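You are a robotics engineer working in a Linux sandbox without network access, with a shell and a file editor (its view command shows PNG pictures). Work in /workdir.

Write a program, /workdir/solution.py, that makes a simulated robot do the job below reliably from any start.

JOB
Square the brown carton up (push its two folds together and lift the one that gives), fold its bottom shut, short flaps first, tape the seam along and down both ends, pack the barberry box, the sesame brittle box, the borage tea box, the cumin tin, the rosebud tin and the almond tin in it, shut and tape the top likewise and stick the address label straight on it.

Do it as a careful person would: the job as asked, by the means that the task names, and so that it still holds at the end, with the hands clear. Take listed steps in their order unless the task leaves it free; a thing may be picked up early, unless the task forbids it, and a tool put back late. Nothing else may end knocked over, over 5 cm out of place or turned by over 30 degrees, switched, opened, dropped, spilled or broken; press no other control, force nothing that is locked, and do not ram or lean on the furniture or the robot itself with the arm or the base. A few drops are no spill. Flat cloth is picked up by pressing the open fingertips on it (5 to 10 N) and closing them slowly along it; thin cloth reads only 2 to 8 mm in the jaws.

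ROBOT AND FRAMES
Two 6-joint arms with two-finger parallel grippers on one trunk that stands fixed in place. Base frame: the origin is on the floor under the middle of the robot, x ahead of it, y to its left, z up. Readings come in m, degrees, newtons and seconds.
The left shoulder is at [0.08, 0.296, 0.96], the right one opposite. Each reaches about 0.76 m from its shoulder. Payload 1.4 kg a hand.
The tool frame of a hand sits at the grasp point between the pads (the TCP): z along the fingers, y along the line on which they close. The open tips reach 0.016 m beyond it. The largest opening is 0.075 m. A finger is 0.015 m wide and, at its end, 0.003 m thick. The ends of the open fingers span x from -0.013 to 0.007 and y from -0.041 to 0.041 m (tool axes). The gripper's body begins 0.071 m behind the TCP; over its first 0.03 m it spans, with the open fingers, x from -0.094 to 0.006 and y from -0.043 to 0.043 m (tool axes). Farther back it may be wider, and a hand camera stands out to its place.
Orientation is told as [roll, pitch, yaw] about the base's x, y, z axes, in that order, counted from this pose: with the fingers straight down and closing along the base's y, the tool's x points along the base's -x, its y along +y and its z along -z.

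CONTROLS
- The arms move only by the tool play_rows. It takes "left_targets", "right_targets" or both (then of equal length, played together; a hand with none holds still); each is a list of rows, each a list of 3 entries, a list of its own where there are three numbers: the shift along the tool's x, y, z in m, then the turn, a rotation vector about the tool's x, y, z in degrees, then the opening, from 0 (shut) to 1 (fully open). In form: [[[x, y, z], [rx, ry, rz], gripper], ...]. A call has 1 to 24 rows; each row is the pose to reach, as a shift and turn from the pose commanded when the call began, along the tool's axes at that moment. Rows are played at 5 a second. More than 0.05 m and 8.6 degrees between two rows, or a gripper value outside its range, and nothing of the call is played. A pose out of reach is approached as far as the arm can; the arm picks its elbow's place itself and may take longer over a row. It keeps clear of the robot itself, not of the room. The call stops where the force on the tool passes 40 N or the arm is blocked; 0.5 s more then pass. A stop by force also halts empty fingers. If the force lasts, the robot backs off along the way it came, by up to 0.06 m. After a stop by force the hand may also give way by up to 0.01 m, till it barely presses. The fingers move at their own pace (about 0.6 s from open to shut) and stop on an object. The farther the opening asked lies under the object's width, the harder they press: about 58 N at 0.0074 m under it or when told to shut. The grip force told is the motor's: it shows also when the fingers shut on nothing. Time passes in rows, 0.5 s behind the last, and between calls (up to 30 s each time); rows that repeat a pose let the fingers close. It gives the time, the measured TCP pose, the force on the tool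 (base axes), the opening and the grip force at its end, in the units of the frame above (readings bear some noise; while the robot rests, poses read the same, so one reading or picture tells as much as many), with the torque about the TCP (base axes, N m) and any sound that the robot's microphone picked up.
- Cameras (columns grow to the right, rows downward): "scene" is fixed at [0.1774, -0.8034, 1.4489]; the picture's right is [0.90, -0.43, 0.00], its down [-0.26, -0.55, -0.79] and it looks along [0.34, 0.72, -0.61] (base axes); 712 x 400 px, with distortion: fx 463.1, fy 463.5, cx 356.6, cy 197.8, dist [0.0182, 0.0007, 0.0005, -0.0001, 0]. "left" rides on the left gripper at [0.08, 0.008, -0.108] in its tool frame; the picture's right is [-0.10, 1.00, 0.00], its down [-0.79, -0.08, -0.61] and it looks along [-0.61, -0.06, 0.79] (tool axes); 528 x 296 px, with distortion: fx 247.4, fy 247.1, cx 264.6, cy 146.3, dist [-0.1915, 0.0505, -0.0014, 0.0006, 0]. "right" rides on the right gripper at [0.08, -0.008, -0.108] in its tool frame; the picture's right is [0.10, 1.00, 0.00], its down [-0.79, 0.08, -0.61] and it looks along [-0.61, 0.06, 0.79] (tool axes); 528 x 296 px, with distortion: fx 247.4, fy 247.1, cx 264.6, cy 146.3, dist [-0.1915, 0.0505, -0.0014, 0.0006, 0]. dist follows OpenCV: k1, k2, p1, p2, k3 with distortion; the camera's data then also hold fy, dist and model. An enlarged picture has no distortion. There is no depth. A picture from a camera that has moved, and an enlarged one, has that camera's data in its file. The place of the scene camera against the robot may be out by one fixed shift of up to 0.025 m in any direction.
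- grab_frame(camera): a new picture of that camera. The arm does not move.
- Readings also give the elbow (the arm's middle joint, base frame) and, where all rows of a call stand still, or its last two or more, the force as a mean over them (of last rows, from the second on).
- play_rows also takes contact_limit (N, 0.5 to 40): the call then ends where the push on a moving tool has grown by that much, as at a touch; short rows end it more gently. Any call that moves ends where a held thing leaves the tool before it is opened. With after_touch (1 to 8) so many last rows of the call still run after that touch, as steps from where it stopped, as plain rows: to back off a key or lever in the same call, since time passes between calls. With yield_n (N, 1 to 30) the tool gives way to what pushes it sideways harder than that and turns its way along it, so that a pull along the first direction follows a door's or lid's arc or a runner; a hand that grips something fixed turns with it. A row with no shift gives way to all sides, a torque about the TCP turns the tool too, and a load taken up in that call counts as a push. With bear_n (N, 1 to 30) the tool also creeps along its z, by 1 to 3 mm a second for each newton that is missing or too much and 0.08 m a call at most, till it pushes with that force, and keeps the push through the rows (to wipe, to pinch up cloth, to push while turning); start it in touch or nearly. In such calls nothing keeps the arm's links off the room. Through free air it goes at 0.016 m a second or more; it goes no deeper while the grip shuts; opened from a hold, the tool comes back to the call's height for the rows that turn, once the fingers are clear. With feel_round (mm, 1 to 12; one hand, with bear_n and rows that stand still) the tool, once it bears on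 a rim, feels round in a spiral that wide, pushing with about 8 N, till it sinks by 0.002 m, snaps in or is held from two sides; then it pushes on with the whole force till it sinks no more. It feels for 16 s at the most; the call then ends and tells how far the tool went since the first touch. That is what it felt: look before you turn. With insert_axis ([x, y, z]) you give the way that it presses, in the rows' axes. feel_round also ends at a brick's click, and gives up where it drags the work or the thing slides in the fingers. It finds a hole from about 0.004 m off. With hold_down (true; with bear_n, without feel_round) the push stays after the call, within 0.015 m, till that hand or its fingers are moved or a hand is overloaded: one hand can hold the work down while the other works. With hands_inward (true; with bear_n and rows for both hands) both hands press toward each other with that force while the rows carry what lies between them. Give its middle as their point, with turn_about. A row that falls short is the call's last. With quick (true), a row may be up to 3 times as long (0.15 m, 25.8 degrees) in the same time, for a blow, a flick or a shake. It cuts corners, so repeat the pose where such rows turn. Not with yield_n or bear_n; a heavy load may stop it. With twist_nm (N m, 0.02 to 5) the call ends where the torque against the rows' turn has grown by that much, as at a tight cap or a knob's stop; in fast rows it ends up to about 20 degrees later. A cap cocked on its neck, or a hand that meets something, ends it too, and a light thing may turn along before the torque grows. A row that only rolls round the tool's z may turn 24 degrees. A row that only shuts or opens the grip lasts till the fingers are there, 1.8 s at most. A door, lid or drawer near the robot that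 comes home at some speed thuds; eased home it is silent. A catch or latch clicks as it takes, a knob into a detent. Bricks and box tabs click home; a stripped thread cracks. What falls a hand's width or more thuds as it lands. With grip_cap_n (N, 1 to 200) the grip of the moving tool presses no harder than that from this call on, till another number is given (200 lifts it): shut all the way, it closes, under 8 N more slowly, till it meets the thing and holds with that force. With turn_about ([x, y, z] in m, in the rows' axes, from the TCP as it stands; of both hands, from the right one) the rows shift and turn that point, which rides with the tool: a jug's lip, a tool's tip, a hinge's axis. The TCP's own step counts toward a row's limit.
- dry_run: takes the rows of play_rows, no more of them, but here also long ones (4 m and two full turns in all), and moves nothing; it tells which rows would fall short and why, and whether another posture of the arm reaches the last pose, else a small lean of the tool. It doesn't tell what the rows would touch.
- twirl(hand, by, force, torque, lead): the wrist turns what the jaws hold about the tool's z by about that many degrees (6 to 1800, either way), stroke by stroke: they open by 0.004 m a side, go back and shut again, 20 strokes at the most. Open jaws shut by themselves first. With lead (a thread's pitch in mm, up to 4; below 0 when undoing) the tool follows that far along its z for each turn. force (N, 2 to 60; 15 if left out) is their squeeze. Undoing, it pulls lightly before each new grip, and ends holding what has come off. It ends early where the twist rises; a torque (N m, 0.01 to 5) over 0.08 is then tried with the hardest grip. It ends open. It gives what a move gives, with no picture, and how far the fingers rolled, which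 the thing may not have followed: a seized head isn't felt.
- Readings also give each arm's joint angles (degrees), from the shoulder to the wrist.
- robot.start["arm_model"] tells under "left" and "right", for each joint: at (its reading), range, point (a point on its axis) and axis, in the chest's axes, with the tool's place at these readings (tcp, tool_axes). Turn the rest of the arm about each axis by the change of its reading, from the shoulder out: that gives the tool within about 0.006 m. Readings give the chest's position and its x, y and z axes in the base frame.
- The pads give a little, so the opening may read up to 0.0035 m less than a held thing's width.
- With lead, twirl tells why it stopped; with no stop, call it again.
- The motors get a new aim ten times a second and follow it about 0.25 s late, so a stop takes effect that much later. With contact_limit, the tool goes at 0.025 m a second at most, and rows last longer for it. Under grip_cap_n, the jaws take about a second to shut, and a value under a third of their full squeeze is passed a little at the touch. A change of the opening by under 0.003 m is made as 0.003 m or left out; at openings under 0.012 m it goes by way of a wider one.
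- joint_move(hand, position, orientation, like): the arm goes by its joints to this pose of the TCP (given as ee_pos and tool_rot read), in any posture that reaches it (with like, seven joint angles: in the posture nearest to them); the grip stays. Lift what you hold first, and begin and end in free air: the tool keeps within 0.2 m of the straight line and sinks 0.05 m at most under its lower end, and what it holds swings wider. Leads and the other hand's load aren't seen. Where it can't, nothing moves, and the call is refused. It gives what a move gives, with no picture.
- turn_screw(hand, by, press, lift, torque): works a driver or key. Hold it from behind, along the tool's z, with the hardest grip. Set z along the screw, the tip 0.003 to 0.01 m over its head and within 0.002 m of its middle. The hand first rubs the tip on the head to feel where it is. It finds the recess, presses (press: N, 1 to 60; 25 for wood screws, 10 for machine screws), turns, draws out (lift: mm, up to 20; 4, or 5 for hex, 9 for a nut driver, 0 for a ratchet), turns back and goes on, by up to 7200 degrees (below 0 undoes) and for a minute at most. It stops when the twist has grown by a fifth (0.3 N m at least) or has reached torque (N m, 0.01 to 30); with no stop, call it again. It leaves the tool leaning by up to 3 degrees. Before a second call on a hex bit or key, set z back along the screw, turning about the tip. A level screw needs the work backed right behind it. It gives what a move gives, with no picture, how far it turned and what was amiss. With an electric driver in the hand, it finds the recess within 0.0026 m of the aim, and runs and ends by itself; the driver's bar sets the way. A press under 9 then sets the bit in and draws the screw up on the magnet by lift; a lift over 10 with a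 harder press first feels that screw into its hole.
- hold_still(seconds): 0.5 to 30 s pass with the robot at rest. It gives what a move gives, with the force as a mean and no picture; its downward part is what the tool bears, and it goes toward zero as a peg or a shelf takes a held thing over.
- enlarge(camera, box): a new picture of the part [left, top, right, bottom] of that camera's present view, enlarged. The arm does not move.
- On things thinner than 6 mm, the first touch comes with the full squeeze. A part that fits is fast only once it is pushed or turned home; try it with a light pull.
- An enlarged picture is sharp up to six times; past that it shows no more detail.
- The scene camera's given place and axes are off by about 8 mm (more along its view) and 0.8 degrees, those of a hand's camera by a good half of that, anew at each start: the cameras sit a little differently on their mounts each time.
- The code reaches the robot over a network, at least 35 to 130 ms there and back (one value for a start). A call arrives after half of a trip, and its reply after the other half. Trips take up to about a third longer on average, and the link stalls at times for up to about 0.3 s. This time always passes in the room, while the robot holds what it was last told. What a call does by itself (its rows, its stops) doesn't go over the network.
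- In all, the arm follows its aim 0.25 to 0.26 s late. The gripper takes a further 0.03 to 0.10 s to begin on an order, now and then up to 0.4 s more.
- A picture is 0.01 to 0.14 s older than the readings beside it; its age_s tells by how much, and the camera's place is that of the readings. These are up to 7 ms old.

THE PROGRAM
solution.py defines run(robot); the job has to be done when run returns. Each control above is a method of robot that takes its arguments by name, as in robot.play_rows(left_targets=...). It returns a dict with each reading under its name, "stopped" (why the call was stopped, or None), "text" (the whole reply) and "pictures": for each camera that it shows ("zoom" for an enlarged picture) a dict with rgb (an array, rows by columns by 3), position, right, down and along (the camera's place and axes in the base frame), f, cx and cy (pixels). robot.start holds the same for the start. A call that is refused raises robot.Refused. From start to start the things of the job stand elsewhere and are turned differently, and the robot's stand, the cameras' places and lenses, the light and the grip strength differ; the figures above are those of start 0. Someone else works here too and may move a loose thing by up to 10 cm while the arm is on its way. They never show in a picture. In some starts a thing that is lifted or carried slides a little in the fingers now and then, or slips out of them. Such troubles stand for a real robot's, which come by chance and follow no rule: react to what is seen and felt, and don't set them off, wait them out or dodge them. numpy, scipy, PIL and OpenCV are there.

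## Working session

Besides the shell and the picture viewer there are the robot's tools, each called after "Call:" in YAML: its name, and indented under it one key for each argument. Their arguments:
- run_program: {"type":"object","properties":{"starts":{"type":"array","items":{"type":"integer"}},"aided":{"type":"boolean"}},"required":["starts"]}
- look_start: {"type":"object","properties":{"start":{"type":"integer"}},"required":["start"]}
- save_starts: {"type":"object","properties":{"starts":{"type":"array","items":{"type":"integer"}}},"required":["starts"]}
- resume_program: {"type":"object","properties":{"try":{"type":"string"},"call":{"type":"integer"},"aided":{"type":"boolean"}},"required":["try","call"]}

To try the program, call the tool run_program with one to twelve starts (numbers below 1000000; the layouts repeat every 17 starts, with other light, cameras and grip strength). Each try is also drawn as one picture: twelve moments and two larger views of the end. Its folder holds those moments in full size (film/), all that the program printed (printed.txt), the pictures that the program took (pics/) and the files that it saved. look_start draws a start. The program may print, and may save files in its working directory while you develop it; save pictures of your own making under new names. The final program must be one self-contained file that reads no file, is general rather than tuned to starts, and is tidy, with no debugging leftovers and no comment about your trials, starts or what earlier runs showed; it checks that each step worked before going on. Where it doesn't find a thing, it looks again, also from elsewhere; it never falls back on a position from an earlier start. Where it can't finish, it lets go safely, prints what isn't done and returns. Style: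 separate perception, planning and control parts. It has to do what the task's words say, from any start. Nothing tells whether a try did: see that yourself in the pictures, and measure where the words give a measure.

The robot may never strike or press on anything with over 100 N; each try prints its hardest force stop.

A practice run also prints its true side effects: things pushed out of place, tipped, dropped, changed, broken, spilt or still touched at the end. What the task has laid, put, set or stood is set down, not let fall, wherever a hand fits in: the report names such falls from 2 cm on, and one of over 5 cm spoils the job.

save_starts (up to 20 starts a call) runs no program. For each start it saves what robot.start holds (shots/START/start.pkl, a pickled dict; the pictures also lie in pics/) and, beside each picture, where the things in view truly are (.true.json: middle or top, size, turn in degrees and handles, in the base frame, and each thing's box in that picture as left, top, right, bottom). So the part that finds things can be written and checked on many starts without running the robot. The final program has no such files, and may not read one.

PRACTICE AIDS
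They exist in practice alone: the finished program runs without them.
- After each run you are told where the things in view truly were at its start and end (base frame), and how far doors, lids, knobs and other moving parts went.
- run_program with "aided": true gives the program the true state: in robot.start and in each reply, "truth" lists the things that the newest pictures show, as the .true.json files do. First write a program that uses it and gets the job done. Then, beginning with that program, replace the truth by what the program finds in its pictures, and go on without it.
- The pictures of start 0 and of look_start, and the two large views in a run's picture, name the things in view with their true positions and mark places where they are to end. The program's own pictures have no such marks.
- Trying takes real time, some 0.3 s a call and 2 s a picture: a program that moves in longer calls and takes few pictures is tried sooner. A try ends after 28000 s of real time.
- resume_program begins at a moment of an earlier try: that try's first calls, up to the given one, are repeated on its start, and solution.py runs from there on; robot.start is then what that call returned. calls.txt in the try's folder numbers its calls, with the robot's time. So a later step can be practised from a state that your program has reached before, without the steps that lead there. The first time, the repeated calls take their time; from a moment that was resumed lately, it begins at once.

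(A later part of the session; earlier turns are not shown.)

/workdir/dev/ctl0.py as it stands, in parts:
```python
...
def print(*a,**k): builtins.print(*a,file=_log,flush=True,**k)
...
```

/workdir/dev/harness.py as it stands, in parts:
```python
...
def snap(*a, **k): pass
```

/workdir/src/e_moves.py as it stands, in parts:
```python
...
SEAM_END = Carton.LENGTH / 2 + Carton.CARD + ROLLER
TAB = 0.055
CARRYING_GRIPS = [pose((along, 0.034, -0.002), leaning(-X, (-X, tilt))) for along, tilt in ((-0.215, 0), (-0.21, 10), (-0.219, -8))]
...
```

View /workdir/view/a.png

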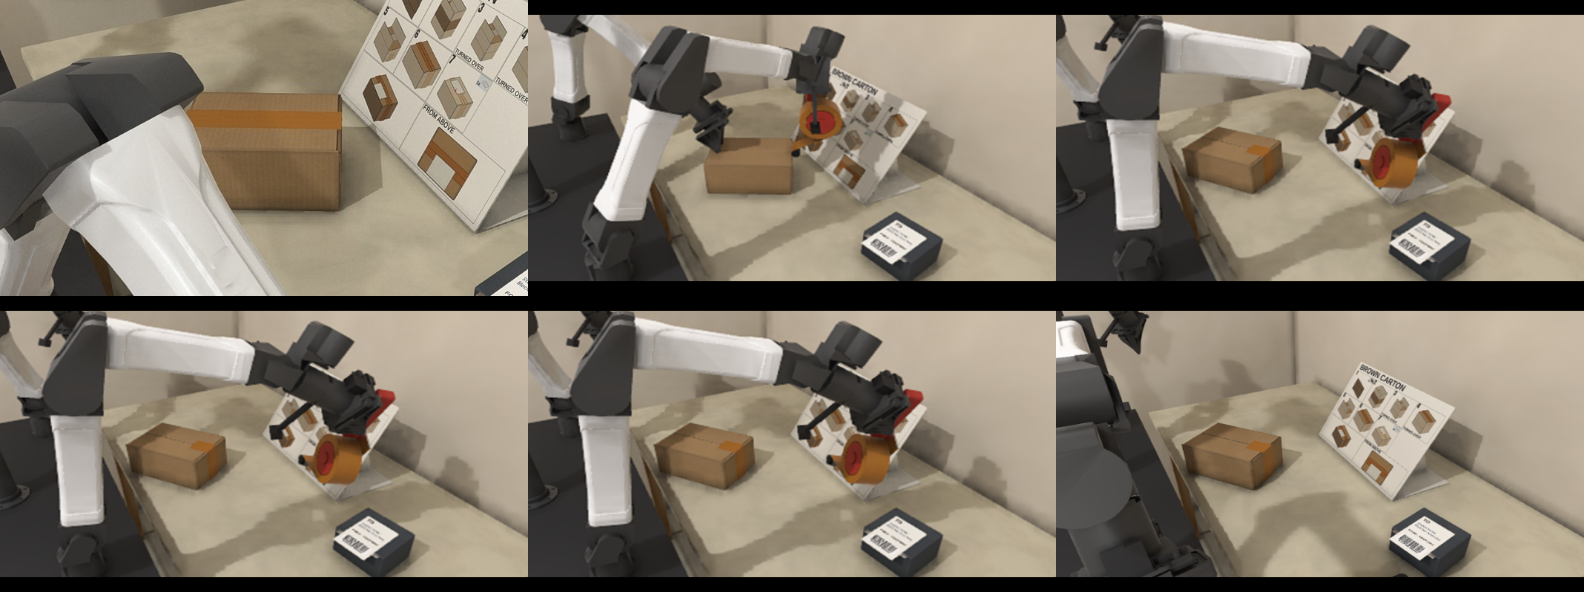

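```bash
cd /workdir; python3 - <<'E'
import cv2,glob,numpy as np
fs=sorted(glob.glob('runs/082_start13/film/*'))
ims=[cv2.imread(fs[k]) for k in (2,6,7)]
print(ims[0].shape)
h,w=ims[0].shape[:2]
ims=[cv2.resize(i[int(h*.1):int(h*.8),int(w*.1):int(w*.8)],None,fx=1.2,fy=1.2) for i in ims]
cv2.imwrite('view/a.png',np.hstack(ims))
E
awk '$1>=755 && $1<=800 && $4!="grab_frame"' runs/082*/calls.txt | tr '\n' ';' | cut -c1-900; echo; grep -n "^\[7[5-9]" runs/081*/log.txt | grep -v " roll (" | cut -c1-110 | head -30; ls runs/081*/film
```

```text
(400, 640, 3)
755 1332.3 s play_rows;756 1337.7 s play_rows;757 1343.1 s play_rows;758 1344.3 s play_rows;760 1346.2 s play_rows;762 1347.1 s play_rows;764 1349.8 s play_rows;766 1351.0 s play_rows;768 1352.3 s play_rows;770 1353.6 s play_rows;772 1354.7 s play_rows;774 1356.4 s play_rows;776 1357.9 s play_rows;778 1359.0 s play_rows;780 1360.4 s play_rows;782 1363.2 s play_rows;784 1364.6 s play_rows;786 1366.1 s play_rows;788 1367.6 s play_rows;790 1368.9 s play_rows;792 1370.2 s play_rows;794 1371.7 s play_rows;796 1375.3 s play_rows;798 1378.6 s play_rows;800 1381.7 s play_rows;

55:[750]   pick:1768 R(-0.0 -1.2 0.3) C(414 -67 792) y148 t90 sh90 b:-,-,90,- t:90,90,90,90
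56:[752]   pick:1768 R(-0.0 -1.3 0.3) C(414 -67 792) y148 t90 sh90 b:-,-,90,- t:90,90,90,90
57:[754]   pick:1771 R(-2.7 -3.5 5.7) C(414 -67 792) y148 t90 sh90 b:-,-,90,- t:90,90,90,90
58:[759]   tape:2322 R(2.8 1.8 -5.1) C(414 -67 792) y148 t90 sh90 b:-,-,90,- t:90,90,90,90
59:[761]   roll:2309 R(3.4 0.3 -1.9) C(414 -67 792) y148 t90 sh90 b:-,-,90,- t:90,90,90,90
61:[763]   roll:2309 R(4.7 0.4 -2.3) C(414 -67 792) y148 t90 sh90 b:-,-,90,- t:90,90,90,90
63:[765]   roll:2309 R(1.3 0.7 2.0) L(-2.8 -3.6 -0.1) C(414 -67 792) y148 t90 sh90 b:-,-,90,- t:90,90,90,90
65:[767]   roll:2309 R(1.7 0.9 8.0) L(-3.2 -3.6 -0.2) C(414 -67 792) y148 t90 sh90 b:-,-,90,- t:90,90,90,90
67:[769]   roll:2309 R(1.6 1.4 7.7) L(-3.2 -3.6 -0.2) C(414 -67 792) y148 t90 sh90 b:-,-,90,- t:90,90,90,90
69:[771]   roll:2309 R(1.2 1.0 6.0) L(-3.2 -3.6 -0.2) C(414 -67 792) y148 t90 sh90 b:-,-,90,- t:90,90,90,90
71:[773]   roll:2309 R(1.1 1.2 9.4) L(-3.2 -3.6 -0.2) C(414 -67 792) y148 t90 sh90 b:-,-,90,- t:90,90,90,90
73:[775]   roll:2309 R(25 -13 -0.0) L(-1.3 -4.5 1.2) C(414 -67 792) y148 t90 sh90 b:-,-,90,- t:90,90,90,90
75:[777]   roll:2309 R(21 -6.9 5.6) L(-1.2 -4.4 1.4) C(414 -67 792) y148 t90 sh90 b:-,-,90,- t:90,90,90,90
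77:[779]   roll:2309 R(4.2 1.0 2.5) L(-1.4 -4.5 1.4) C(414 -67 792) y148 t90 sh90 b:-,-,90,- t:90,90,90,90
79:[781]   roll:2309 R(4.9 3.7 5.9) L(-1.2 -4.5 1.4) C(414 -67 792) y148 t90 sh90 b:-,-,90,- t:90,90,90,90
81:[783]   roll:2309 R(-0.0 3.7 2.7) L(-3.0 -3.2 -1.7) C(414 -67 792) y148 t90 sh90 b:-,-,90,- t:90,90,90,90
83:[785]   roll:2309 R(-13 8.0 2.0) L(-3.1 -3.1 -1.8) C(414 -67 792) y148 t90 sh90 b:-,-,90,- t:90,90,90,90
85:[787]   roll:2309 R(-18 9.8 2.0) L(-3.0 -3.1 -1.8) C(414 -67 792) y148 t90 sh90 b:-,-,90,- t:90,90,90,90
87:[789]   roll:2309 R(-17 7.7 2.0) L(-3.0 -3.1 -1.8) C(414 -67 792) y148 t90 sh90 b:-,-,90,- t:90,90,90,90
89:[791]   roll:2309 R(-18 8.6 1.9) L(-3.0 -3.1 -1.8) C(414 -67 792) y148 t90 sh90 b:-,-,90,- t:90,90,90,90
91:[793]   roll:2309 R(-18 9.3 1.8) L(-3.0 -3.1 -1.8) C(414 -67 792) y148 t90 sh90 b:-,-,90,- t:90,90,90,90
93:[795]   roll:2309 R(-16 7.8 1.8) L(-3.0 -3.1 -1.8) C(414 -67 792) y148 t90 sh90 b:-,-,90,- t:90,90,90,90
95:[797]   tape:2328 L(-2.0 -3.8 7.7) C(414 -67 792) y148 t90 sh90 b:-,-,90,- t:90,90,90,90
96:[799]   tape:2329 L(1.0 -0.5 0.1) C(414 -67 792) y148 t90 sh90 b:-,-,90,- t:90,90,90,90
00_800s.png
01_1259s.png
02_1310s.png
03_1351s.png
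04_1369s.png
05_1384s.png
06_1398s.png
07_1406s.png
08_1419s.png
09_1439s.png
10_1443s.png
11_1446s.png
```

View /workdir/view/a.png

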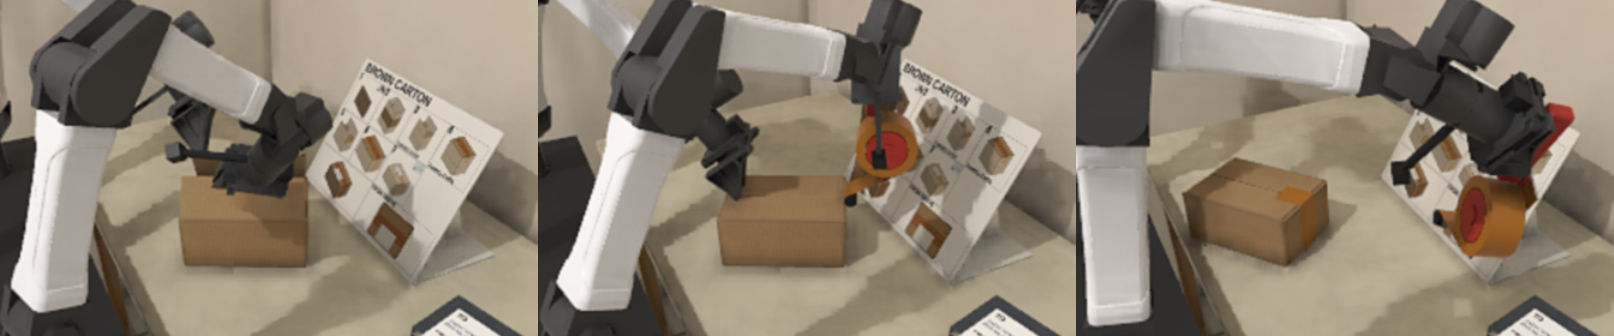

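```bash
cd /workdir; cat > solution.py <<'E'
import cv2, numpy as np
def run(robot):
    ims=[]
    for c in ('left','right'):
        r=robot.grab_frame(camera=c); ims.append(cv2.resize(r['pictures'][c]['rgb'],(528,296)))
    r=robot.enlarge(camera='scene',box=[150,100,450,270]); ims.append(cv2.resize(r['pictures']['zoom']['rgb'],(528,296)))
    cv2.imwrite('snap.jpg',np.hstack(ims)[:,:,::-1])
    print({k:v for k,v in robot.start.items() if k not in('pictures','arm_model','truth','text')})
    print([t for t in r['truth'] if t['name'] in ('brown carton','red tape gun')])
E
```

```text
(no output)
```

Call:
resume_program:
  try: "082_start13"
  call: 790
  aided: true

```text
start 13: the program ran to its end; ended at 1370 s after 3 calls; force stops 0; side effects: pc carton back top is still touched; pc carton front top is still touched; picture: runs/083_start13/film.png
truly, at the start (base frame, m): brown carton middle [0.398, 0.084, 0.742], turned -90.0 degrees; barberry box middle [0.627, 0.404, 0.758], turned -34.0 degrees; brown carton inside top [0.353, 0.084, 0.818], turned -90.0 degrees; sesame brittle box middle [0.387, 0.292, 0.755], turned 38.0 degrees; borage tea box middle [0.587, 0.266, 0.76], turned -62.0 degrees; cumin tin middle [0.424, 0.397, 0.759], turned -56.0 degrees; rosebud tin middle [0.282, 0.316, 0.76], turned 137.0 degrees; almond tin middle [0.305, 0.409, 0.76], turned -60.0 degrees; address label middle [0.558, -0.449, 0.815], turned -81.0 degrees; brown carton back bottom flap middle [0.308, -0.065, 0.751], turned to 0.0 degrees (shut 90.0, open 0.0); brown carton right bottom flap middle [0.311, -0.1, 0.744], turned to -0.0 degrees (shut 90.0, open 0.0); brown carton front bottom flap middle [0.309, 0.085, 0.742], turned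 to 0.0 degrees (shut 90.0, open 0.0); brown carton left bottom flap middle [0.313, 0.12, 0.748], turned to 0.0 degrees (shut 90.0, open 0.0); brown carton back wall middle [0.397, -0.066, 0.751], turned to 178.0 degrees (shut 90.0, open 0.0); brown carton right wall middle [0.396, -0.101, 0.744], turned to 2.0 degrees (shut 90.0, open 0.0); brown carton left wall middle [0.398, 0.119, 0.748], turned to 2.0 degrees (shut 90.0, open 0.0)
truly, at the end (base frame, m): brown carton middle [0.418, -0.07, 0.792], turned 148.0 degrees; address label middle [0.558, -0.449, 0.815], turned -81.0 degrees; brown carton right top flap middle [0.396, 0.034, 0.84], turned to 88.6 degrees (shut 90.0, open 0.0); brown carton right wall middle [0.364, 0.054, 0.792], turned to 89.8 degrees (shut 90.0, open 0.0); brown carton back top flap middle [0.48, 0.029, 0.855], turned to 72.3 degrees (shut 90.0, open 0.0); brown carton front top flap middle [0.437, -0.039, 0.854], turned to 73.5 degrees (shut 90.0, open 0.0); brown carton back wall middle [0.499, 0.06, 0.792], turned to 90.2 degrees (shut 90.0, open 0.0); brown carton left top flap middle [0.521, -0.044, 0.84], turned to 88.7 degrees (shut 90.0, open 0.0); brown carton front bottom flap middle [0.438, -0.038, 0.742], turned to 90.0 degrees (shut 90.0, open 0.0); brown carton left wall middle [0.554, -0.064, 0.792], turned to 89.8 degrees (shut 90.0, open 0.0); carton leaflet middle [0.754, -0.06, 0.873], turned -94.0 degrees
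truly, parts that move: brown carton back bottom flap turns from 90 (shut) to 0 (open) degrees: 0 at the start, 0 to 0 on the way, 0 at the end; brown carton right bottom flap turns from 90 (shut) to 0 (open) degrees: -0 at the start, -0 to -0 on the way, -0 at the end; brown carton front bottom flap turns from 90 (shut) to 0 (open) degrees: 0 at the start, 0 to 90 on the way, 90 at the end; brown carton left bottom flap turns from 90 (shut) to 0 (open) degrees: 0 at the start, 0 to 0 on the way, 0 at the end; brown carton back wall turns from 90 (shut) to 0 (open) degrees: 178 at the start, 90.1 to 178 on the way, 90.2 at the end; brown carton right wall turns from 90 (shut) to 0 (open) degrees: 2 at the start, 2 to 89.9 on the way, 89.8 at the end; brown carton left wall turns from 90 (shut) to 0 (open) degrees: 2 at the start, 2 to 89.9 on the way, 89.8 at the end; brown carton right top flap turns from 90 (shut) to 0 (open) degrees: 71.4 at the start, 71.4 to 95.2 on the way, 88.6 at the end
{'stopped': None, 'clock': 1369.9, 'left_ee_pos': [0.3932, 0.0409, 0.8762], 'left_tool_rot': [1.2, -38.4, -33.4], 'left_ft_force': [0.2, -0.2, 2.0], 'left_wrist_torque': [-0.04, 0.01, 0.03], 'left_grip_width': 0.0417, 'left_grip_force': 1.7, 'left_joint angles': [39.3, 15.0, 0.0, 118.0, 8.8, 94.9, 4.6], 'left_elbow': [0.128, 0.2439, 1.2149], 'right_ee_pos': [0.5017, -0.0389, 0.9836], 'right_tool_rot': [9.1, -61.7, 50.5], 'right_ft_force': [1.6, 0.4, 0.0], 'right_wrist_torque': [0.0, 0.0, 0.06], 'right_grip_width': 0.0, 'right_grip_force': 45.3, 'right_joint angles': [21.2, 19.3, 0.0, 99.9, 5.3, 55.7, -16.3], 'right_elbow': [0.16, -0.261, 1.209], "left joints allow a turn about the tool's z of": [120.0, -110.0], "right joints allow a turn about the tool's z of": [130.0, -100.0], 'chest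 position': [0.0, 0.0, 0.96], 'chest axes': [[1.0, 0.0, 0.0001], [0.0, 1.0, 0.0], [-0.0001, 0.0, 1.0]]}
[{'name': 'brown carton', 'centre': [0.418, -0.07, 0.792], 'size': [0.22, 0.101, 0.004], 'yaw': 148.0, 'tilt': 90, 'foot_top_z': [0.742, 0.843]}]
```

```bash
cd /workdir; python3 - <<'E'
import cv2,glob,numpy as np
fs=sorted(glob.glob('runs/083_start13/film/*')); print([f[-13:] for f in fs])
ims=[cv2.resize(cv2.imread(f),(528,330)) for f in fs[-7:-1]]
cv2.imwrite('view/a.png',np.vstack([np.hstack(ims[:3]),np.hstack(ims[3:]),cv2.imread('runs/083_start13/snap.jpg')]))
E
diff <(cut -d' ' -f1,2 runs/083*/calls.txt | head -790) <(cut -d' ' -f1,2 runs/081*/calls.txt| head -790) | head -12;  diff <(cut -d' ' -f1,2 runs/082*/calls.txt | head -861) <(cut -d' ' -f1,2 runs/081*/calls.txt| head -861) | head -12
```

```text
['/00_1223s.png', '/01_1223s.png', '/02_1287s.png', '/03_1287s.png', '/04_1287s.png', '/05_1287s.png', '/06_1355s.png', '/07_1355s.png', '/08_1355s.png', '/09_1355s.png', '/10_1370s.png', '/11_1370s.png']
753,790c753,790
< 753 1326.4
< 754 1326.5
< 755 1332.9
< 756 1338.3
< 757 1343.8
< 758 1345.0
< 759 1345.1
< 760 1346.9
< 761 1347.0
< 762 1347.9
< 763 1348.0
782,791c782,791
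< 782 1363.2
< 783 1363.3
< 784 1364.6
< 785 1364.7
< 786 1366.1
< 787 1366.2
< 788 1367.6
< 789 1367.7
< 790 1368.9
< 791 1369.0
---
```

View /workdir/view/a.png

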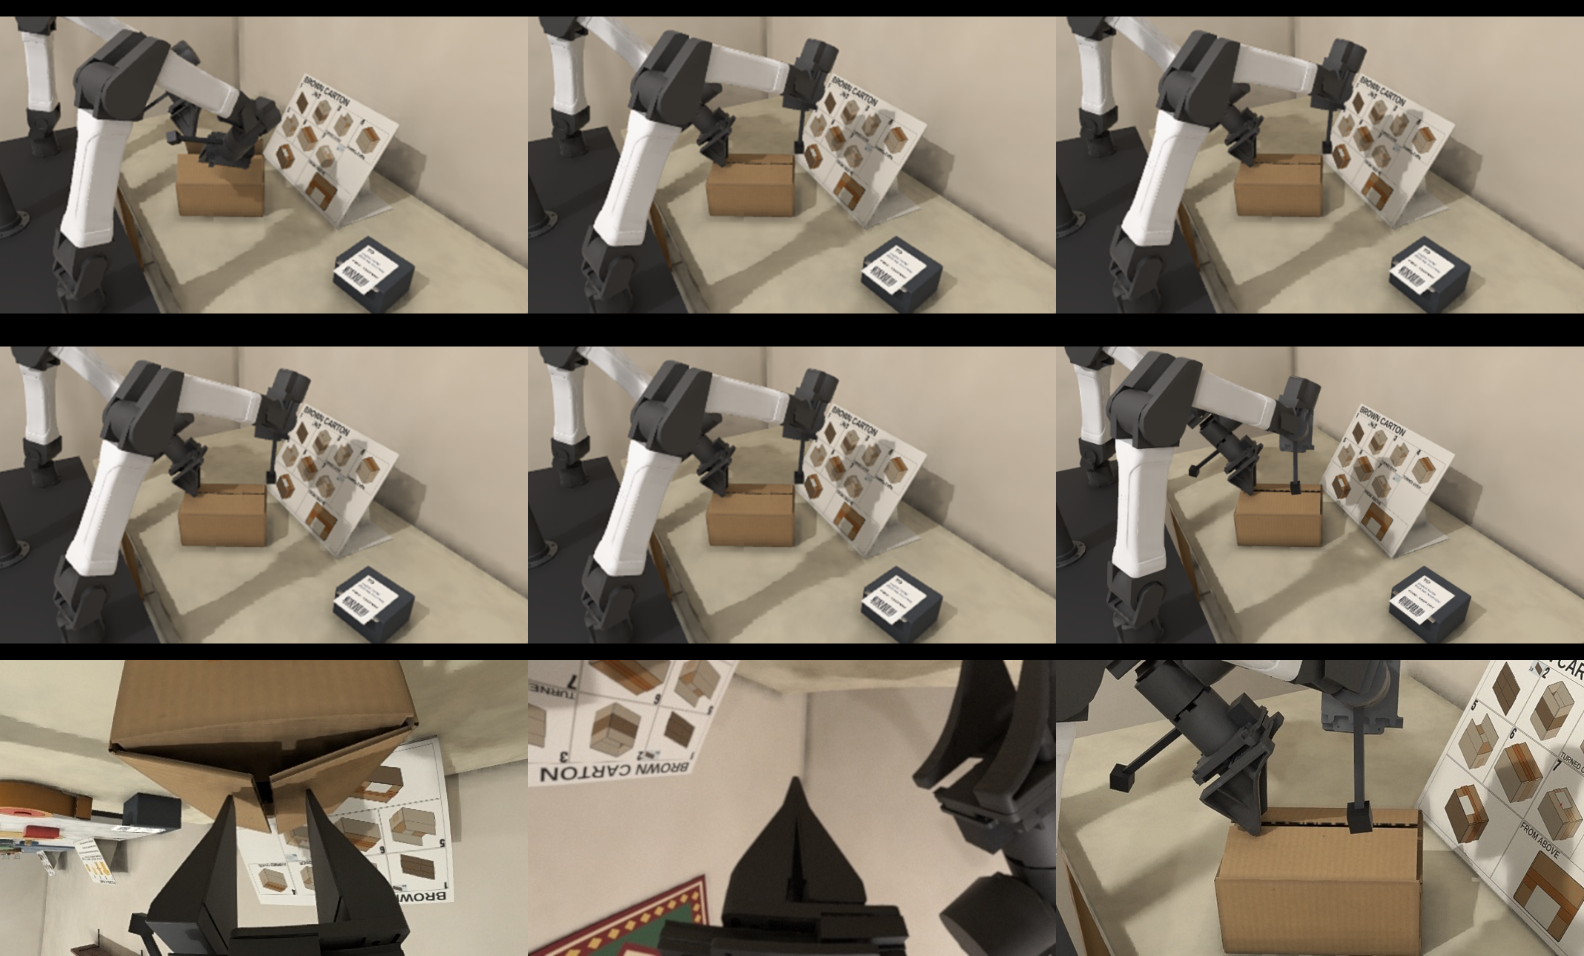

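```bash
cd /workdir
cat src/b_things.py | sed -n 1,150p; sed -n 95,165p src/d_plan.py; cat dev/dry.py dev/dry2.sh
```

```text
# ======================================================================================
# The things of the job, as boxes and drums
# ======================================================================================

TABLE, TABLE_WIDTH, TABLE_DEPTH = 0.74, 1.295, 0.6


class Trouble(Exception):
    """A step did not turn out as it should."""


class Solid:
    """A box or an upright drum, with the colour that its outline is known by."""

    def __init__(self, place, half, colour=None, round_=False):
        self.place, self.half, self.colour, self.round = place, np.asarray(half, float), colour, round_

    def moved(self, p):
        return Solid(p @ self.place, self.half, self.colour, self.round)

    def corners(self, shrink=0.0):
        return apply(self.place, (UNIT_DRUM if self.round else UNIT_BLOCK) * (self.half - shrink))

    def hides(self, eye, points):
        """Whether the box round this solid lies between an eye and each point."""
        into = inverse(self.place)
        start = apply(into, eye)
        crossings = (np.array([-self.half, self.half]) - start)[:, None] / (apply(into, points) - start + 1e-12)
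        enter, leave = crossings.min(0).max(1), crossings.max(0).min(1)
        return (enter < leave + 0.02) & (enter < 0.99)


UNIT_BLOCK, UNIT_DRUM = block(-np.ones(3), np.ones(3)), drum(0, 0, 1, -1, 1)


def slab(low, high, colour=None):
    return Solid(pose(np.add(low, high) / 2), np.subtract(high, low) / 2, colour)


GOODS = {
    "barberry box": Solid(pose(), (0.042, 0.025, 0.018), "red"),
    "sesame brittle box": Solid(pose(), (0.045, 0.024, 0.015), "yellow"),
    "borage tea box": Solid(pose(), (0.036, 0.023, 0.02), "purple"),
    "cumin tin": Solid(pose(), (0.025, 0.025, 0.019), "green", True),
    "rosebud tin": Solid(pose(), (0.026, 0.026, 0.02), "pink", True),
    "almond tin": Solid(pose(), (0.027, 0.027, 0.02), "blue", True),
}

# The gun's frame: from its roller's middle, x away from the handle, y toward the roll.
GUN, LABEL = "tape gun", "address label"
GUN_HEIGHT, GUN_WEIGHT, GUN_MIDDLE = 0.03, 4.4, vec(-0.125, 0.045, 0)
ROLL = vec(-0.1064, 0.061, 0)
LABEL_HEIGHT = 0.075
FEEDER = slab((-0.033, -0.06, -LABEL_HEIGHT), (0.086, 0.06, -0.003))
SHAPES = {name: [solid] for name, solid in GOODS.items()}
SHAPES[GUN] = [
    Solid(pose(ROLL + Z * 0.0235), (0.0376, 0.0376, 0.0025), "red", True),
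    slab((-0.2975, 0.023, -0.018), (-0.1655, 0.045, 0.016), "red"),
    Solid(pose(ROLL - Z * 0.004), (0.0545, 0.0545, 0.025), None, True),
    slab((-0.03, -0.012, -0.03), (0.012, 0.028, 0.026)),
    slab((-0.17, -0.005, -0.03), (-0.03, 0.05, -0.024)),
]
SHAPES[LABEL] = [slab((-0.057, -0.038, -0.0005), (0.057, 0.038, 0.0005), "white"), FEEDER]


def solids_of(name, place):
    return [solid.moved(place) for solid in SHAPES[name]]


def middle_of(name, place):
    return apply(place, GUN_MIDDLE) if name == GUN else place[:3, 3]


class Carton:
    """A tube of four walls. Its frame: x to the back wall, y to the left wall, z to the end being worked on."""

    SIDES = ("left", "right", "front", "back")
    LENGTH, WIDTH, CARD, FLAP = 0.22, 0.15, 0.004, 0.076

    def __init__(self, place, shear=90.0, flaps=(0, 0, 0, 0), foot=0.0):
        self.place, self.shear, self.foot = place, shear, foot
        self.flaps = dict(zip(self.SIDES, flaps))
        self.v, self.u, self.up, self.centre = place[:3].T
        self.w = -self.u * cosd(shear) + self.v * sind(shear)

    @classmethod
    def standing(cls, x, y, degrees, shear=90.0, flaps=(0, 0, 0, 0), foot=0.0):
        """On its lower flaps (foot 0) or on its shut end (foot 90), its length headed by degrees."""
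        return cls(lying(x, y, degrees - 90, TABLE + (0.0525 if foot else 0.1265)), shear, flaps, foot)

    @classmethod
    def on_side(cls, x, y, degrees, shear):
        """Lying on the front wall, whose middle is at x, y, with the bottom flaps toward the robot."""
        u = level(degrees)
        centre = vec(x, y, TABLE + cls.CARD) + (Z * sind(shear) - u * cosd(shear)) * cls.WIDTH / 2
        return cls(pose(centre, np.column_stack([Z, u, cross(Z, u)])), shear)

    def opened(self, shear):
        return self.on_side(*self.wall("front")[0][:2], heading(self.u), shear)

    def but(self, place=None, shear=None, **flaps):
        flaps = {**self.flaps, **flaps}
        return Carton(self.place if place is None else place, shear or self.shear, [flaps[s] for s in self.SIDES], self.foot)

    def wall(self, side):
        """A wall's middle, its outward normal, its half width and its half height."""
        sign = 1 if side in ("left", "back") else -1
        if side in HANDS:
            outward, middle, sizes = sign * cross(self.up, self.w), sign * self.u * self.LENGTH / 2, (self.WIDTH / 2, 0.047)
        else:
            outward, middle, sizes = sign * self.v, sign * self.w * self.WIDTH / 2, (self.LENGTH / 2, 0.0505)
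        return (self.centre + middle + outward * self.CARD / 2, outward, *sizes)

    def on_flap(self, side, angle, reach):
        """A point in the middle of an upper flap folded by angle, and that flap's outward normal."""
        middle, outward, _, height = self.wall(side)
        along = self.up * cosd(angle) - outward * sind(angle)
        return middle + self.up * height + along * reach, outward * cosd(angle) + self.up * sind(angle)

    def lid(self):
        """The middle of the upper end's surface when it is shut."""
        return self.centre + self.up * 0.0525

    def solids(self):
        def plate(middle, along, normal, width, length):
            return Solid(pose(middle, np.column_stack([cross(along, normal), along, normal])), (width, length, self.CARD / 2), "brown")

        result = []
        for side in self.SIDES:
            middle, outward, width, height = self.wall(side)
            result.append(plate(middle, self.up, outward, width + 0.001, height))
            for up, angle in ((self.up, self.flaps[side]), (-self.up, self.foot)):
                along = up * cosd(angle) - outward * sind(angle)
                normal = outward * cosd(angle) + up * sind(angle)
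                result.append(plate(middle + up * height + along * self.FLAP / 2, along, normal, width - 0.003, self.FLAP / 2))
        return result


class World:
    """What is known of the table and the things on it."""

    def __init__(self):
        self.places, self.packed, self.gun_home = {}, [], None
        self.carton = None
        self.outline = None
        self.fixed = [slab((0.15, -1, 0), (1.2, 1, TABLE + 0.08)), slab((0.62, -0.4, 0), (1.2, 0.5, 1.08))]

    def solids(self, *without):
def branch(node):
    return [] if node is None else [node[0]] + branch(node[1])


def shortened(path, advance):
    result, k = [path[0]], 0
    while k < len(path) - 1:
        k = next((j for j in range(len(path) - 1, k + 1, -1) if advance(path[k], path[j]) is path[j]), k + 1)
        result.append(path[k])
    return result


class Aim:
    """A true tool pose, and a force to exert there (at the fingertips, unless a point is given)."""

    def __init__(self, p, force=(0, 0, 0), point=None):
        self.pose, self.force, self.point = p, np.asarray(force, float), tips_of(p) if point is None else point


def ease_of(arms, ways, solids, width, enough=0.02, carried=None):
    """Space.ease for the poses of one hand, or of both in step."""
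    least = min(Space(arms[hand], width, solids, None, carried).ease(poses, enough) for hand, poses in ways.items())
    if least > 0 and len(ways) == 2:
        balls = [[arm_balls(arms[hand], arms[hand].joints(p)[0], width) for p in ways[hand]] for hand in HANDS]
        least = min(least, min(map(balls_apart, *balls)) / 0.02)
    return least


def best_of(options, score, what, enough=1.0):
    """The first option that scores enough, or else the best one, which has to score over 0."""
    top, choice = 0, None
    for option in options:
        value = score(option)
        if value > top:
            top, choice = value, option
        if top >= enough:
            break
    if choice is None:
        raise Trouble(f"there is no room for {what}")
    return choice


def relaxed(arm, p, wanted=5):
    """The pose, pitched forward about its TCP as far as the wrist needs."""
    side = level(arm.joints(p)[0][0] + 90)
    for degrees in range(0, 60, 3):
        pitched = turned_about(p, p[:3, 3], side, -degrees)
        if arm.joints(pitched)[1] >= wanted:
            return pitched
    return p


def backed(p, by):
    return shifted(p, -p[:3, 2] * by)


def at_tips(point, axes):
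    """The tool pose with the fingertips at a point."""
    return pose(point - axes[:, 2] * 0.016, axes)


def tips_of(p):
    return p[:3, 3] + p[:3, 2] * 0.016


def camera_on(target, sight, range_, roll):
    """The tool pose whose camera sees a target along a line of sight, just past the fingers."""
    axes = tool_axes(sight, level(heading(sight) + 90) * sind(roll) - Z * cosd(roll) - level(heading(sight)) * cosd(roll)) @ turn(Y, 19)
    return pose(target - unit(sight) * range_ - axes @ CAMERA_IN_TOOL, axes)


# offline kinematic rehearsal: python3 dev/dry.py FROM TO layouts...
exec(open('dev/lib.py').read())
import traceback
VERB=os.environ.get('V')
def log(*a):
    if VERB and a[0] in VERB.split(','): print('   ',*a)
WARN=[]
def caller():
    f=[x for x in traceback.extract_stack() if 'work.py' in x.filename or 'job.py' in x.filename]
    return '>'.join(f'{x.name}:{x.lineno}' for x in f[-2:])
def play(s,rows,grips=None,**o):
    s.grip.update(grips or {}); s.calls+=1
    for h in rows:
        s.ordered[h]=rows[h][-1]; arm=s.arms[h]; q=arm.reading(s.aims[h].pose,s.loads(h,s.aims[h])); s.angles[h]=q; s.sense[h]*=0
        s.reply[h+'_grip_width']=s.held[h] and s.reply[h+'_grip_width'] or s.grip[h]*.075
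Hands.play=play
_order=Hands.order
def order(s,h,aim):
    try: return _order(s,h,aim)
    except Trouble as e: raise Trouble(f'{e} q={np.round(s.arms[h].joints(aim.pose)[0])} m={s.arms[h].joints(aim.pose)[1]:.0f} p={np.round(aim.pose[:3,3],2)} from {np.round(s.joints(h))}')
Hands.order=order
_move=Hands.move
def move(s,step=.02,grips=None,options=None,**paths):
    P={h:[s.aims[h].pose]+[(a.pose if isinstance(a,Aim) else a) for a in (w if isinstance(w,list) else [w])] for h,w in paths.items()}
    n=max(map(len,P.values())); P={h:w+w[-1:]*(n-len(w)) for h,w in P.items()}; O=Obstacles(s.world.solids('carton')[1:]); res={}
    for k in range(n-1):
      for t in(.5,1):
        B={h:s.balls(h) for h in HANDS}
        for h in P:
            q,m=s.arms[h].joints(blend(P[h][k],P[h][k+1],t)); B[h]=arm_balls(s.arms[h],q,s.width(h),s.held[h] and s.held[h].balls)
            O=Obstacles(s.world.solids('carton',*[n for n,p in s.world.places.items() if n!=LABEL and gap(p,s.aims[h].pose)[0]<(.3 if n==GUN and 'put' in caller()+'put'*('pick' in caller()) else .11 if 'put' in caller() or 'pick' in caller() else 0)]+[LABEL]*('stick' in caller()))[1:])
            for key,v,lim in(('reach',m,2),('body',BODY_OBSTACLES.distance(B[h][:-LINK_BALLS])*1e3,5),('things',O.distance(B[h])*1e3,4)):
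                if v<lim: res[h[0]+key]=min(res.get(h[0]+key,99),round(v))
        d=balls_apart(*B.values())*1e3
        if d<10: res['arms']=min(res.get('arms',99),round(d))
    if res: WARN.append((caller(),res))
    _move(s,step,grips,options,**paths)
Hands.move=move
Hands.wait=Hands.settle=lambda s,*a,**k:None
def hold(s,what,t,sq,*hs):
    for h in hs: s.reply[h+'_grip_width']=t; s.grip[h]=0
Hands.take_hold=hold; Hands.check_hold=lambda *a:None
Eyes.view=Eyes.scene_at=lambda *a,**k:None; Eyes.spot=lambda *a:True; Eyes.fit_carton=lambda *a:None
_lag=Hands.lag
def lag(s,h):
    st=traceback.extract_stack()
    if st[-2].name=='push':
        a=s.aims[h]; return -a.force*.000125
    return _lag(s,h)
Hands.lag=lag
a,b=int(sys.argv[1]),int(sys.argv[2]); ims=[]
for n in map(int,sys.argv[3:] or range(17)):
    H,E=load(f'dev/w{n}.pkl' if a==1 else f'/tmp/dry{n}_{a}.pkl')[:2]; W=H.world; H.calls=0; out=[]; T=time.time()
    if a==1: W.packed=[]; W.gun_home=W.places[GUN]
    for k,(name,step) in list(enumerate(steps_of(H,E)))[a:b]:
        WARN.clear(); t=time.time()
        try: step()
        except Trouble as e: out.append(f'  FAIL {k} {name}: {e} @'+'>'.join(f'{x.name}:{x.lineno}' for x in traceback.extract_tb(e.__traceback__)[1:])); break
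        finally:
            d={}
            for c,r in WARN:
                for key,v in r.items(): d[c,key]=min(v,d.get((c,key),99))
            if d: out.append(f'  {k}: '+'; '.join(f'{c} {key} {v}' for (c,key),v in d.items()))
            if time.time()-t>15: out.append(f'  {k} took {time.time()-t:.0f}')
        dump((H,E),f'/tmp/dry{n}_{k+1}.pkl')
    print(n,f'{time.time()-T:.0f}s calls',H.calls,*out,sep='\n' if 0 else ' ',flush=True); ims.append(topmap(W,text=str(n),k=230))
sheet(ims,4)
#!/bin/bash
cd /workdir; export OMP_NUM_THREADS=1 OPENBLAS_NUM_THREADS=1
python3 dev/dry.py $1 $2 0 1 2 3 4 5 6 7 8 > /tmp/d1.txt 2>&1 &
python3 dev/dry.py $1 $2 9 10 11 12 13 14 15 16 > /tmp/d2.txt 2>&1; wait; cat /tmp/d1.txt /tmp/d2.txt | cut -c1-420
```

```bash
cd /workdir; sed -n 150,214p src/b_things.py; sed -n 8,70p src/d_plan.py; sed -i 's/^TAB = 0.055/TAB = 0.045/' src/e_moves.py; time dev/dry2.sh 1 24 | sed 's/  [0-9]*: [^F]*FAIL/ FAIL/' | cut -c1-260
```

```text
    def solids(self, *without):
        loose = [s for name, place in self.places.items() if name not in without for s in solids_of(name, place)]
        return self.fixed + loose + (self.carton.solids() if self.carton and "carton" not in without else [])

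    def room_on_table(self, points):
        return depth_inside(self.outline, np.atleast_2d(points)[:, :2]).min()


def hand_parts(width):
    """The corners of a hand's convex parts in the tool frame, for an opening in metres."""
    profile = [(-8, 2, 16), (6, 2, 16), (-40, 16, -24), (-62, 22, -39), (-95, 23, -50), (6, 23, -45), (-95, 23, -62), (6, 23, -62)]
    fingers = [np.array([(x, side * (width * 500 + y * outer), z) for x, y, z in profile for outer in (0, 1)]) / 1000
               for side in (-1, 1)]
    return fingers + [block((-0.095, -0.043, -0.085), (0.008, 0.043, -0.06))]


def box_skin(low, high, step):
    axes = [np.linspace(a, b, max(2, round((b - a) / step) + 1)) for a, b in zip(low, high)]
    points = np.stack(np.meshgrid(*axes), -1).reshape(-1, 3)
    points = points[np.any((points == low) | (points == high), axis=1)]
    return np.column_stack([points, np.zeros(len(points))])


@functools.lru_cache(None)
def hand_balls(millimetres):
    """A hand as rows of (x, y, z, radius) in the tool frame, for an opening."""
    rows = []
    for z in np.linspace(16, -60, 11):
        rear, thick = np.interp(-z, [-16, 24, 39, 50], [-8, -40, -62, -95]), min(23, 2 + 21 * (16 - z) / 61)
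        rows += [(x, side * (millimetres / 2 + t), z, 0) for x in np.linspace(rear, 6, max(2, int((6 - rear) / 14) + 1))
                 for side in (-1, 1) for t in (0, thick)]
    motor = [(-44, 0, z, 28) for z in (-100, -120, -140)]
    camera = [(x, 0, -120, 6) for x in range(-10, 80, 12)] + [(92, 0, -115, 18)]
    return np.vstack([rows, box_skin((-95, -41, -85), (6, 41, -62), 16), motor, camera]) / 1000


WRIST_BALLS = np.array([(-76, 0, 7, 31), (-75, 0, -58, 24), (0, 0, 0, 30), (0, 20, -74, 33), (0, -20, -74, 33)]) / 1000
LINK_BALLS = 16


def put(p, balls):
    return np.column_stack([apply(p, balls[:, :3]), balls[:, 3]])


def balls_of(solids):
    rows = []
    for solid in solids:
        if solid.round:
            skin = np.column_stack([np.vstack([UNIT_DRUM, UNIT_DRUM[::2] * (1, 1, 0)]) * solid.half, np.zeros(72)])
        else:
            skin = box_skin(-solid.half, solid.half, 0.018)
        rows.append(put(solid.place, skin))
    return np.vstack(rows)


def arm_balls(arm, q, width, carried=None):
    """A whole arm as balls; the last LINK_BALLS rows are its upper arm and forearm."""
    points, tool = arm_frames(arm.hand, q)
    link, side = unit(points[3] - points[2]), level(q[0] + 90)
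    hand = hand_balls(round(width * 200) * 5)
    shares = np.linspace(0, 0.92, LINK_BALLS // 2)[:, None]
    links = [np.column_stack([points[k] + (points[k + 1] - points[k]) * shares, shares * 0 + radius])
             for k, radius in enumerate((0.042, 0.033))]
    return put(arm.stand, np.vstack([put(tool, hand if carried is None else np.vstack([carried, hand])),
                                     put(pose(points[3], np.column_stack([cross(side, link), side, link])), WRIST_BALLS), *links]))
    Solid(pose(base), (0.07, 0.07, 0.07), round_=True) for base in ARM_BASE.values()]
JOINT_REACH = np.radians(vec(0.55, 0.55, 0.42, 0.26, 0.2, 0.14))  # metres of movement per degree, at the most
CAMERA_IN_TOOL = vec(0.08, 0, -0.108)


class Obstacles:
    def __init__(self, solids):
        into = np.array([inverse(s.place) for s in solids])
        self.turns, self.shifts = into[:, :3, :3].transpose(0, 2, 1), into[:, None, :3, 3]
        self.halves, self.round = np.array([s.half for s in solids])[:, None], np.array([s.round for s in solids])

    def distance(self, balls):
        local = np.abs(balls[:, :3] @ self.turns + self.shifts)
        local[self.round, :, 0] = np.hypot(local[self.round, :, 0], local[self.round, :, 1])
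        local[self.round, :, 1] = 0
        beyond = local - self.halves
        return np.min(np.sqrt(np.sum(np.maximum(beyond, 0) ** 2, axis=2)) + np.minimum(beyond.max(2), 0) - balls[:, 3])


BODY_OBSTACLES = Obstacles(BODY)


def balls_apart(a, b):
    return np.min(distance.cdist(a[:, :3], b[:, :3]) - a[:, 3:] - b[:, 3])


class Space:
    """The room that one arm has among the things, the robot's body and the other arm."""

    def __init__(self, arm, width, solids, other, carried=None):
        self.arm, self.width, self.other, self.carried = arm, width, other, carried
        self.obstacles = Obstacles(solids)

    def clearance(self, q):
        balls = arm_balls(self.arm, q, self.width, self.carried)
        wrist_out = (balls[-LINK_BALLS - 3, :3] - ARM_BASE[self.arm.hand]) @ level(q[0])
        least = min(self.obstacles.distance(balls), BODY_OBSTACLES.distance(balls[:-LINK_BALLS]), wrist_out - 0.04)
        return least if self.other is None else min(least, balls_apart(balls, self.other) - 0.005)

    def ease(self, poses, enough=0.02):
        """How comfortably the tool takes these poses: 1 is ample, under 0 is not at all."""
        joints = [self.arm.joints(p) for p in poses]
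        least = min(1.0, min(margin - 1 for _, margin in joints) / 10)
        return least if least < 0 else min(least, min(self.clearance(q) for q, _ in joints) / enough)

    def route(self, start, goal, wanted=0.025):
        """Joint angles to pass through, or None."""
        ends = [(q, min(wanted, self.clearance(q)) - 0.003) for q in (start, goal)]

        def span(a, b):
            return np.abs(a - b) @ JOINT_REACH

        def advance(a, b):
            """The farthest free point from a toward b."""
            length, gone, reached = span(a, b), 0.0, a
            while True:
                q = a + (b - a) * min(1.0, gone / max(length, 1e-9))
                spare = self.clearance(q) - min(wanted, *[least + 0.12 * span(q, end) for end, least in ends])
                if spare < 0:
                    return reached
                if gone >= length:
                    return b
                reached, gone = q, gone + spare + 0.008
0 45s calls 504   7: tape:258 arms 9   19: tape:258 arms 9
1 34s calls 495   7: tape:258 arms 9   19: tape:258 arms 9
2 26s calls 463   7: tape:258 arms 9   19: tape:258 arms 9   22: stick:338 rreach 0; stick:339 rreach -2
3 35s calls 448  FAIL 22 stick the label on: there is no room for taking the label @stick:323>best_of:133
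4 34s calls 450  FAIL 22 stick the label on: there is no room for taking the label @stick:323>best_of:133
5 41s calls 254  FAIL 11 pack the almond tin: the left arm finds no way @pack:158>pick:26>travel:159   11 took 17
6 34s calls 495   7: tape:258 arms 9   19: tape:258 arms 9
7 33s calls 463  FAIL 22 stick the label on: the right hand cannot reach where it is needed q=[ 67.  12. 138. -16. -43. 124.] m=-7 p=[0.31 0.06 0.9 ] from [ 65.  22. 138. -28. -41. 121.] @stick:339>move:37>move:115>order:20   22: stick:338 rreach -4; stick:339
8 32s calls 496   7: tape:258 arms 9   19: tape:258 arms 9   22: stick:338 rreach 1; stick:339 rreach -1
9 35s calls 486   7: tape:258 arms 9   8: turn_over:300 rreach 2   19: tape:258 arms 9   22: stick:338 rreach -2; stick:339 rreach -4
10 33s calls 463   7: tape:258 arms 9   8: turn_over:296>clamp:287 rreach 2; turn_over:296>clamp:289 rreach 2; turn_over:296>clamp:290 rreach 1; turn_over:300 rreach -2   19: tape:258 arms 9
11 28s calls 425  FAIL 22 stick the label on: there is no room for taking the label @stick:323>best_of:133
12 34s calls 504   7: tape:258 arms 9   19: tape:258 arms 9   22: stick:339 rreach 0
13 36s calls 471   7: tape:258 arms 9   8: turn_over:300 rreach 1   19: tape:258 arms 9
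14 41s calls 462  FAIL 22 stick the label on: the right hand cannot reach where it is needed q=[ 68.  13. 138. -16. -43. 124.] m=-4 p=[0.31 0.06 0.9 ] from [ 65.  23. 137. -28. -41. 122.] @stick:339>move:37>move:115>order:20   22: stick:338 rreach -2; stick:33
15 30s calls 438  FAIL 22 stick the label on: the right hand cannot reach where it is needed q=[ 65.  22. 138. -26. -41. 122.] m=-7 p=[0.33 0.06 0.86] from [ 56.  30. 126. -27. -34. 115.] @stick:338>move:37>move:115>order:20   22: stick:336 rreach 0; stick:338
16 6s calls 41   FAIL 2 make room: there is no room for the goods @clear:73>best_of:133
real	5m14.834s
user	8m58.817s
sys	0m15.896s
```

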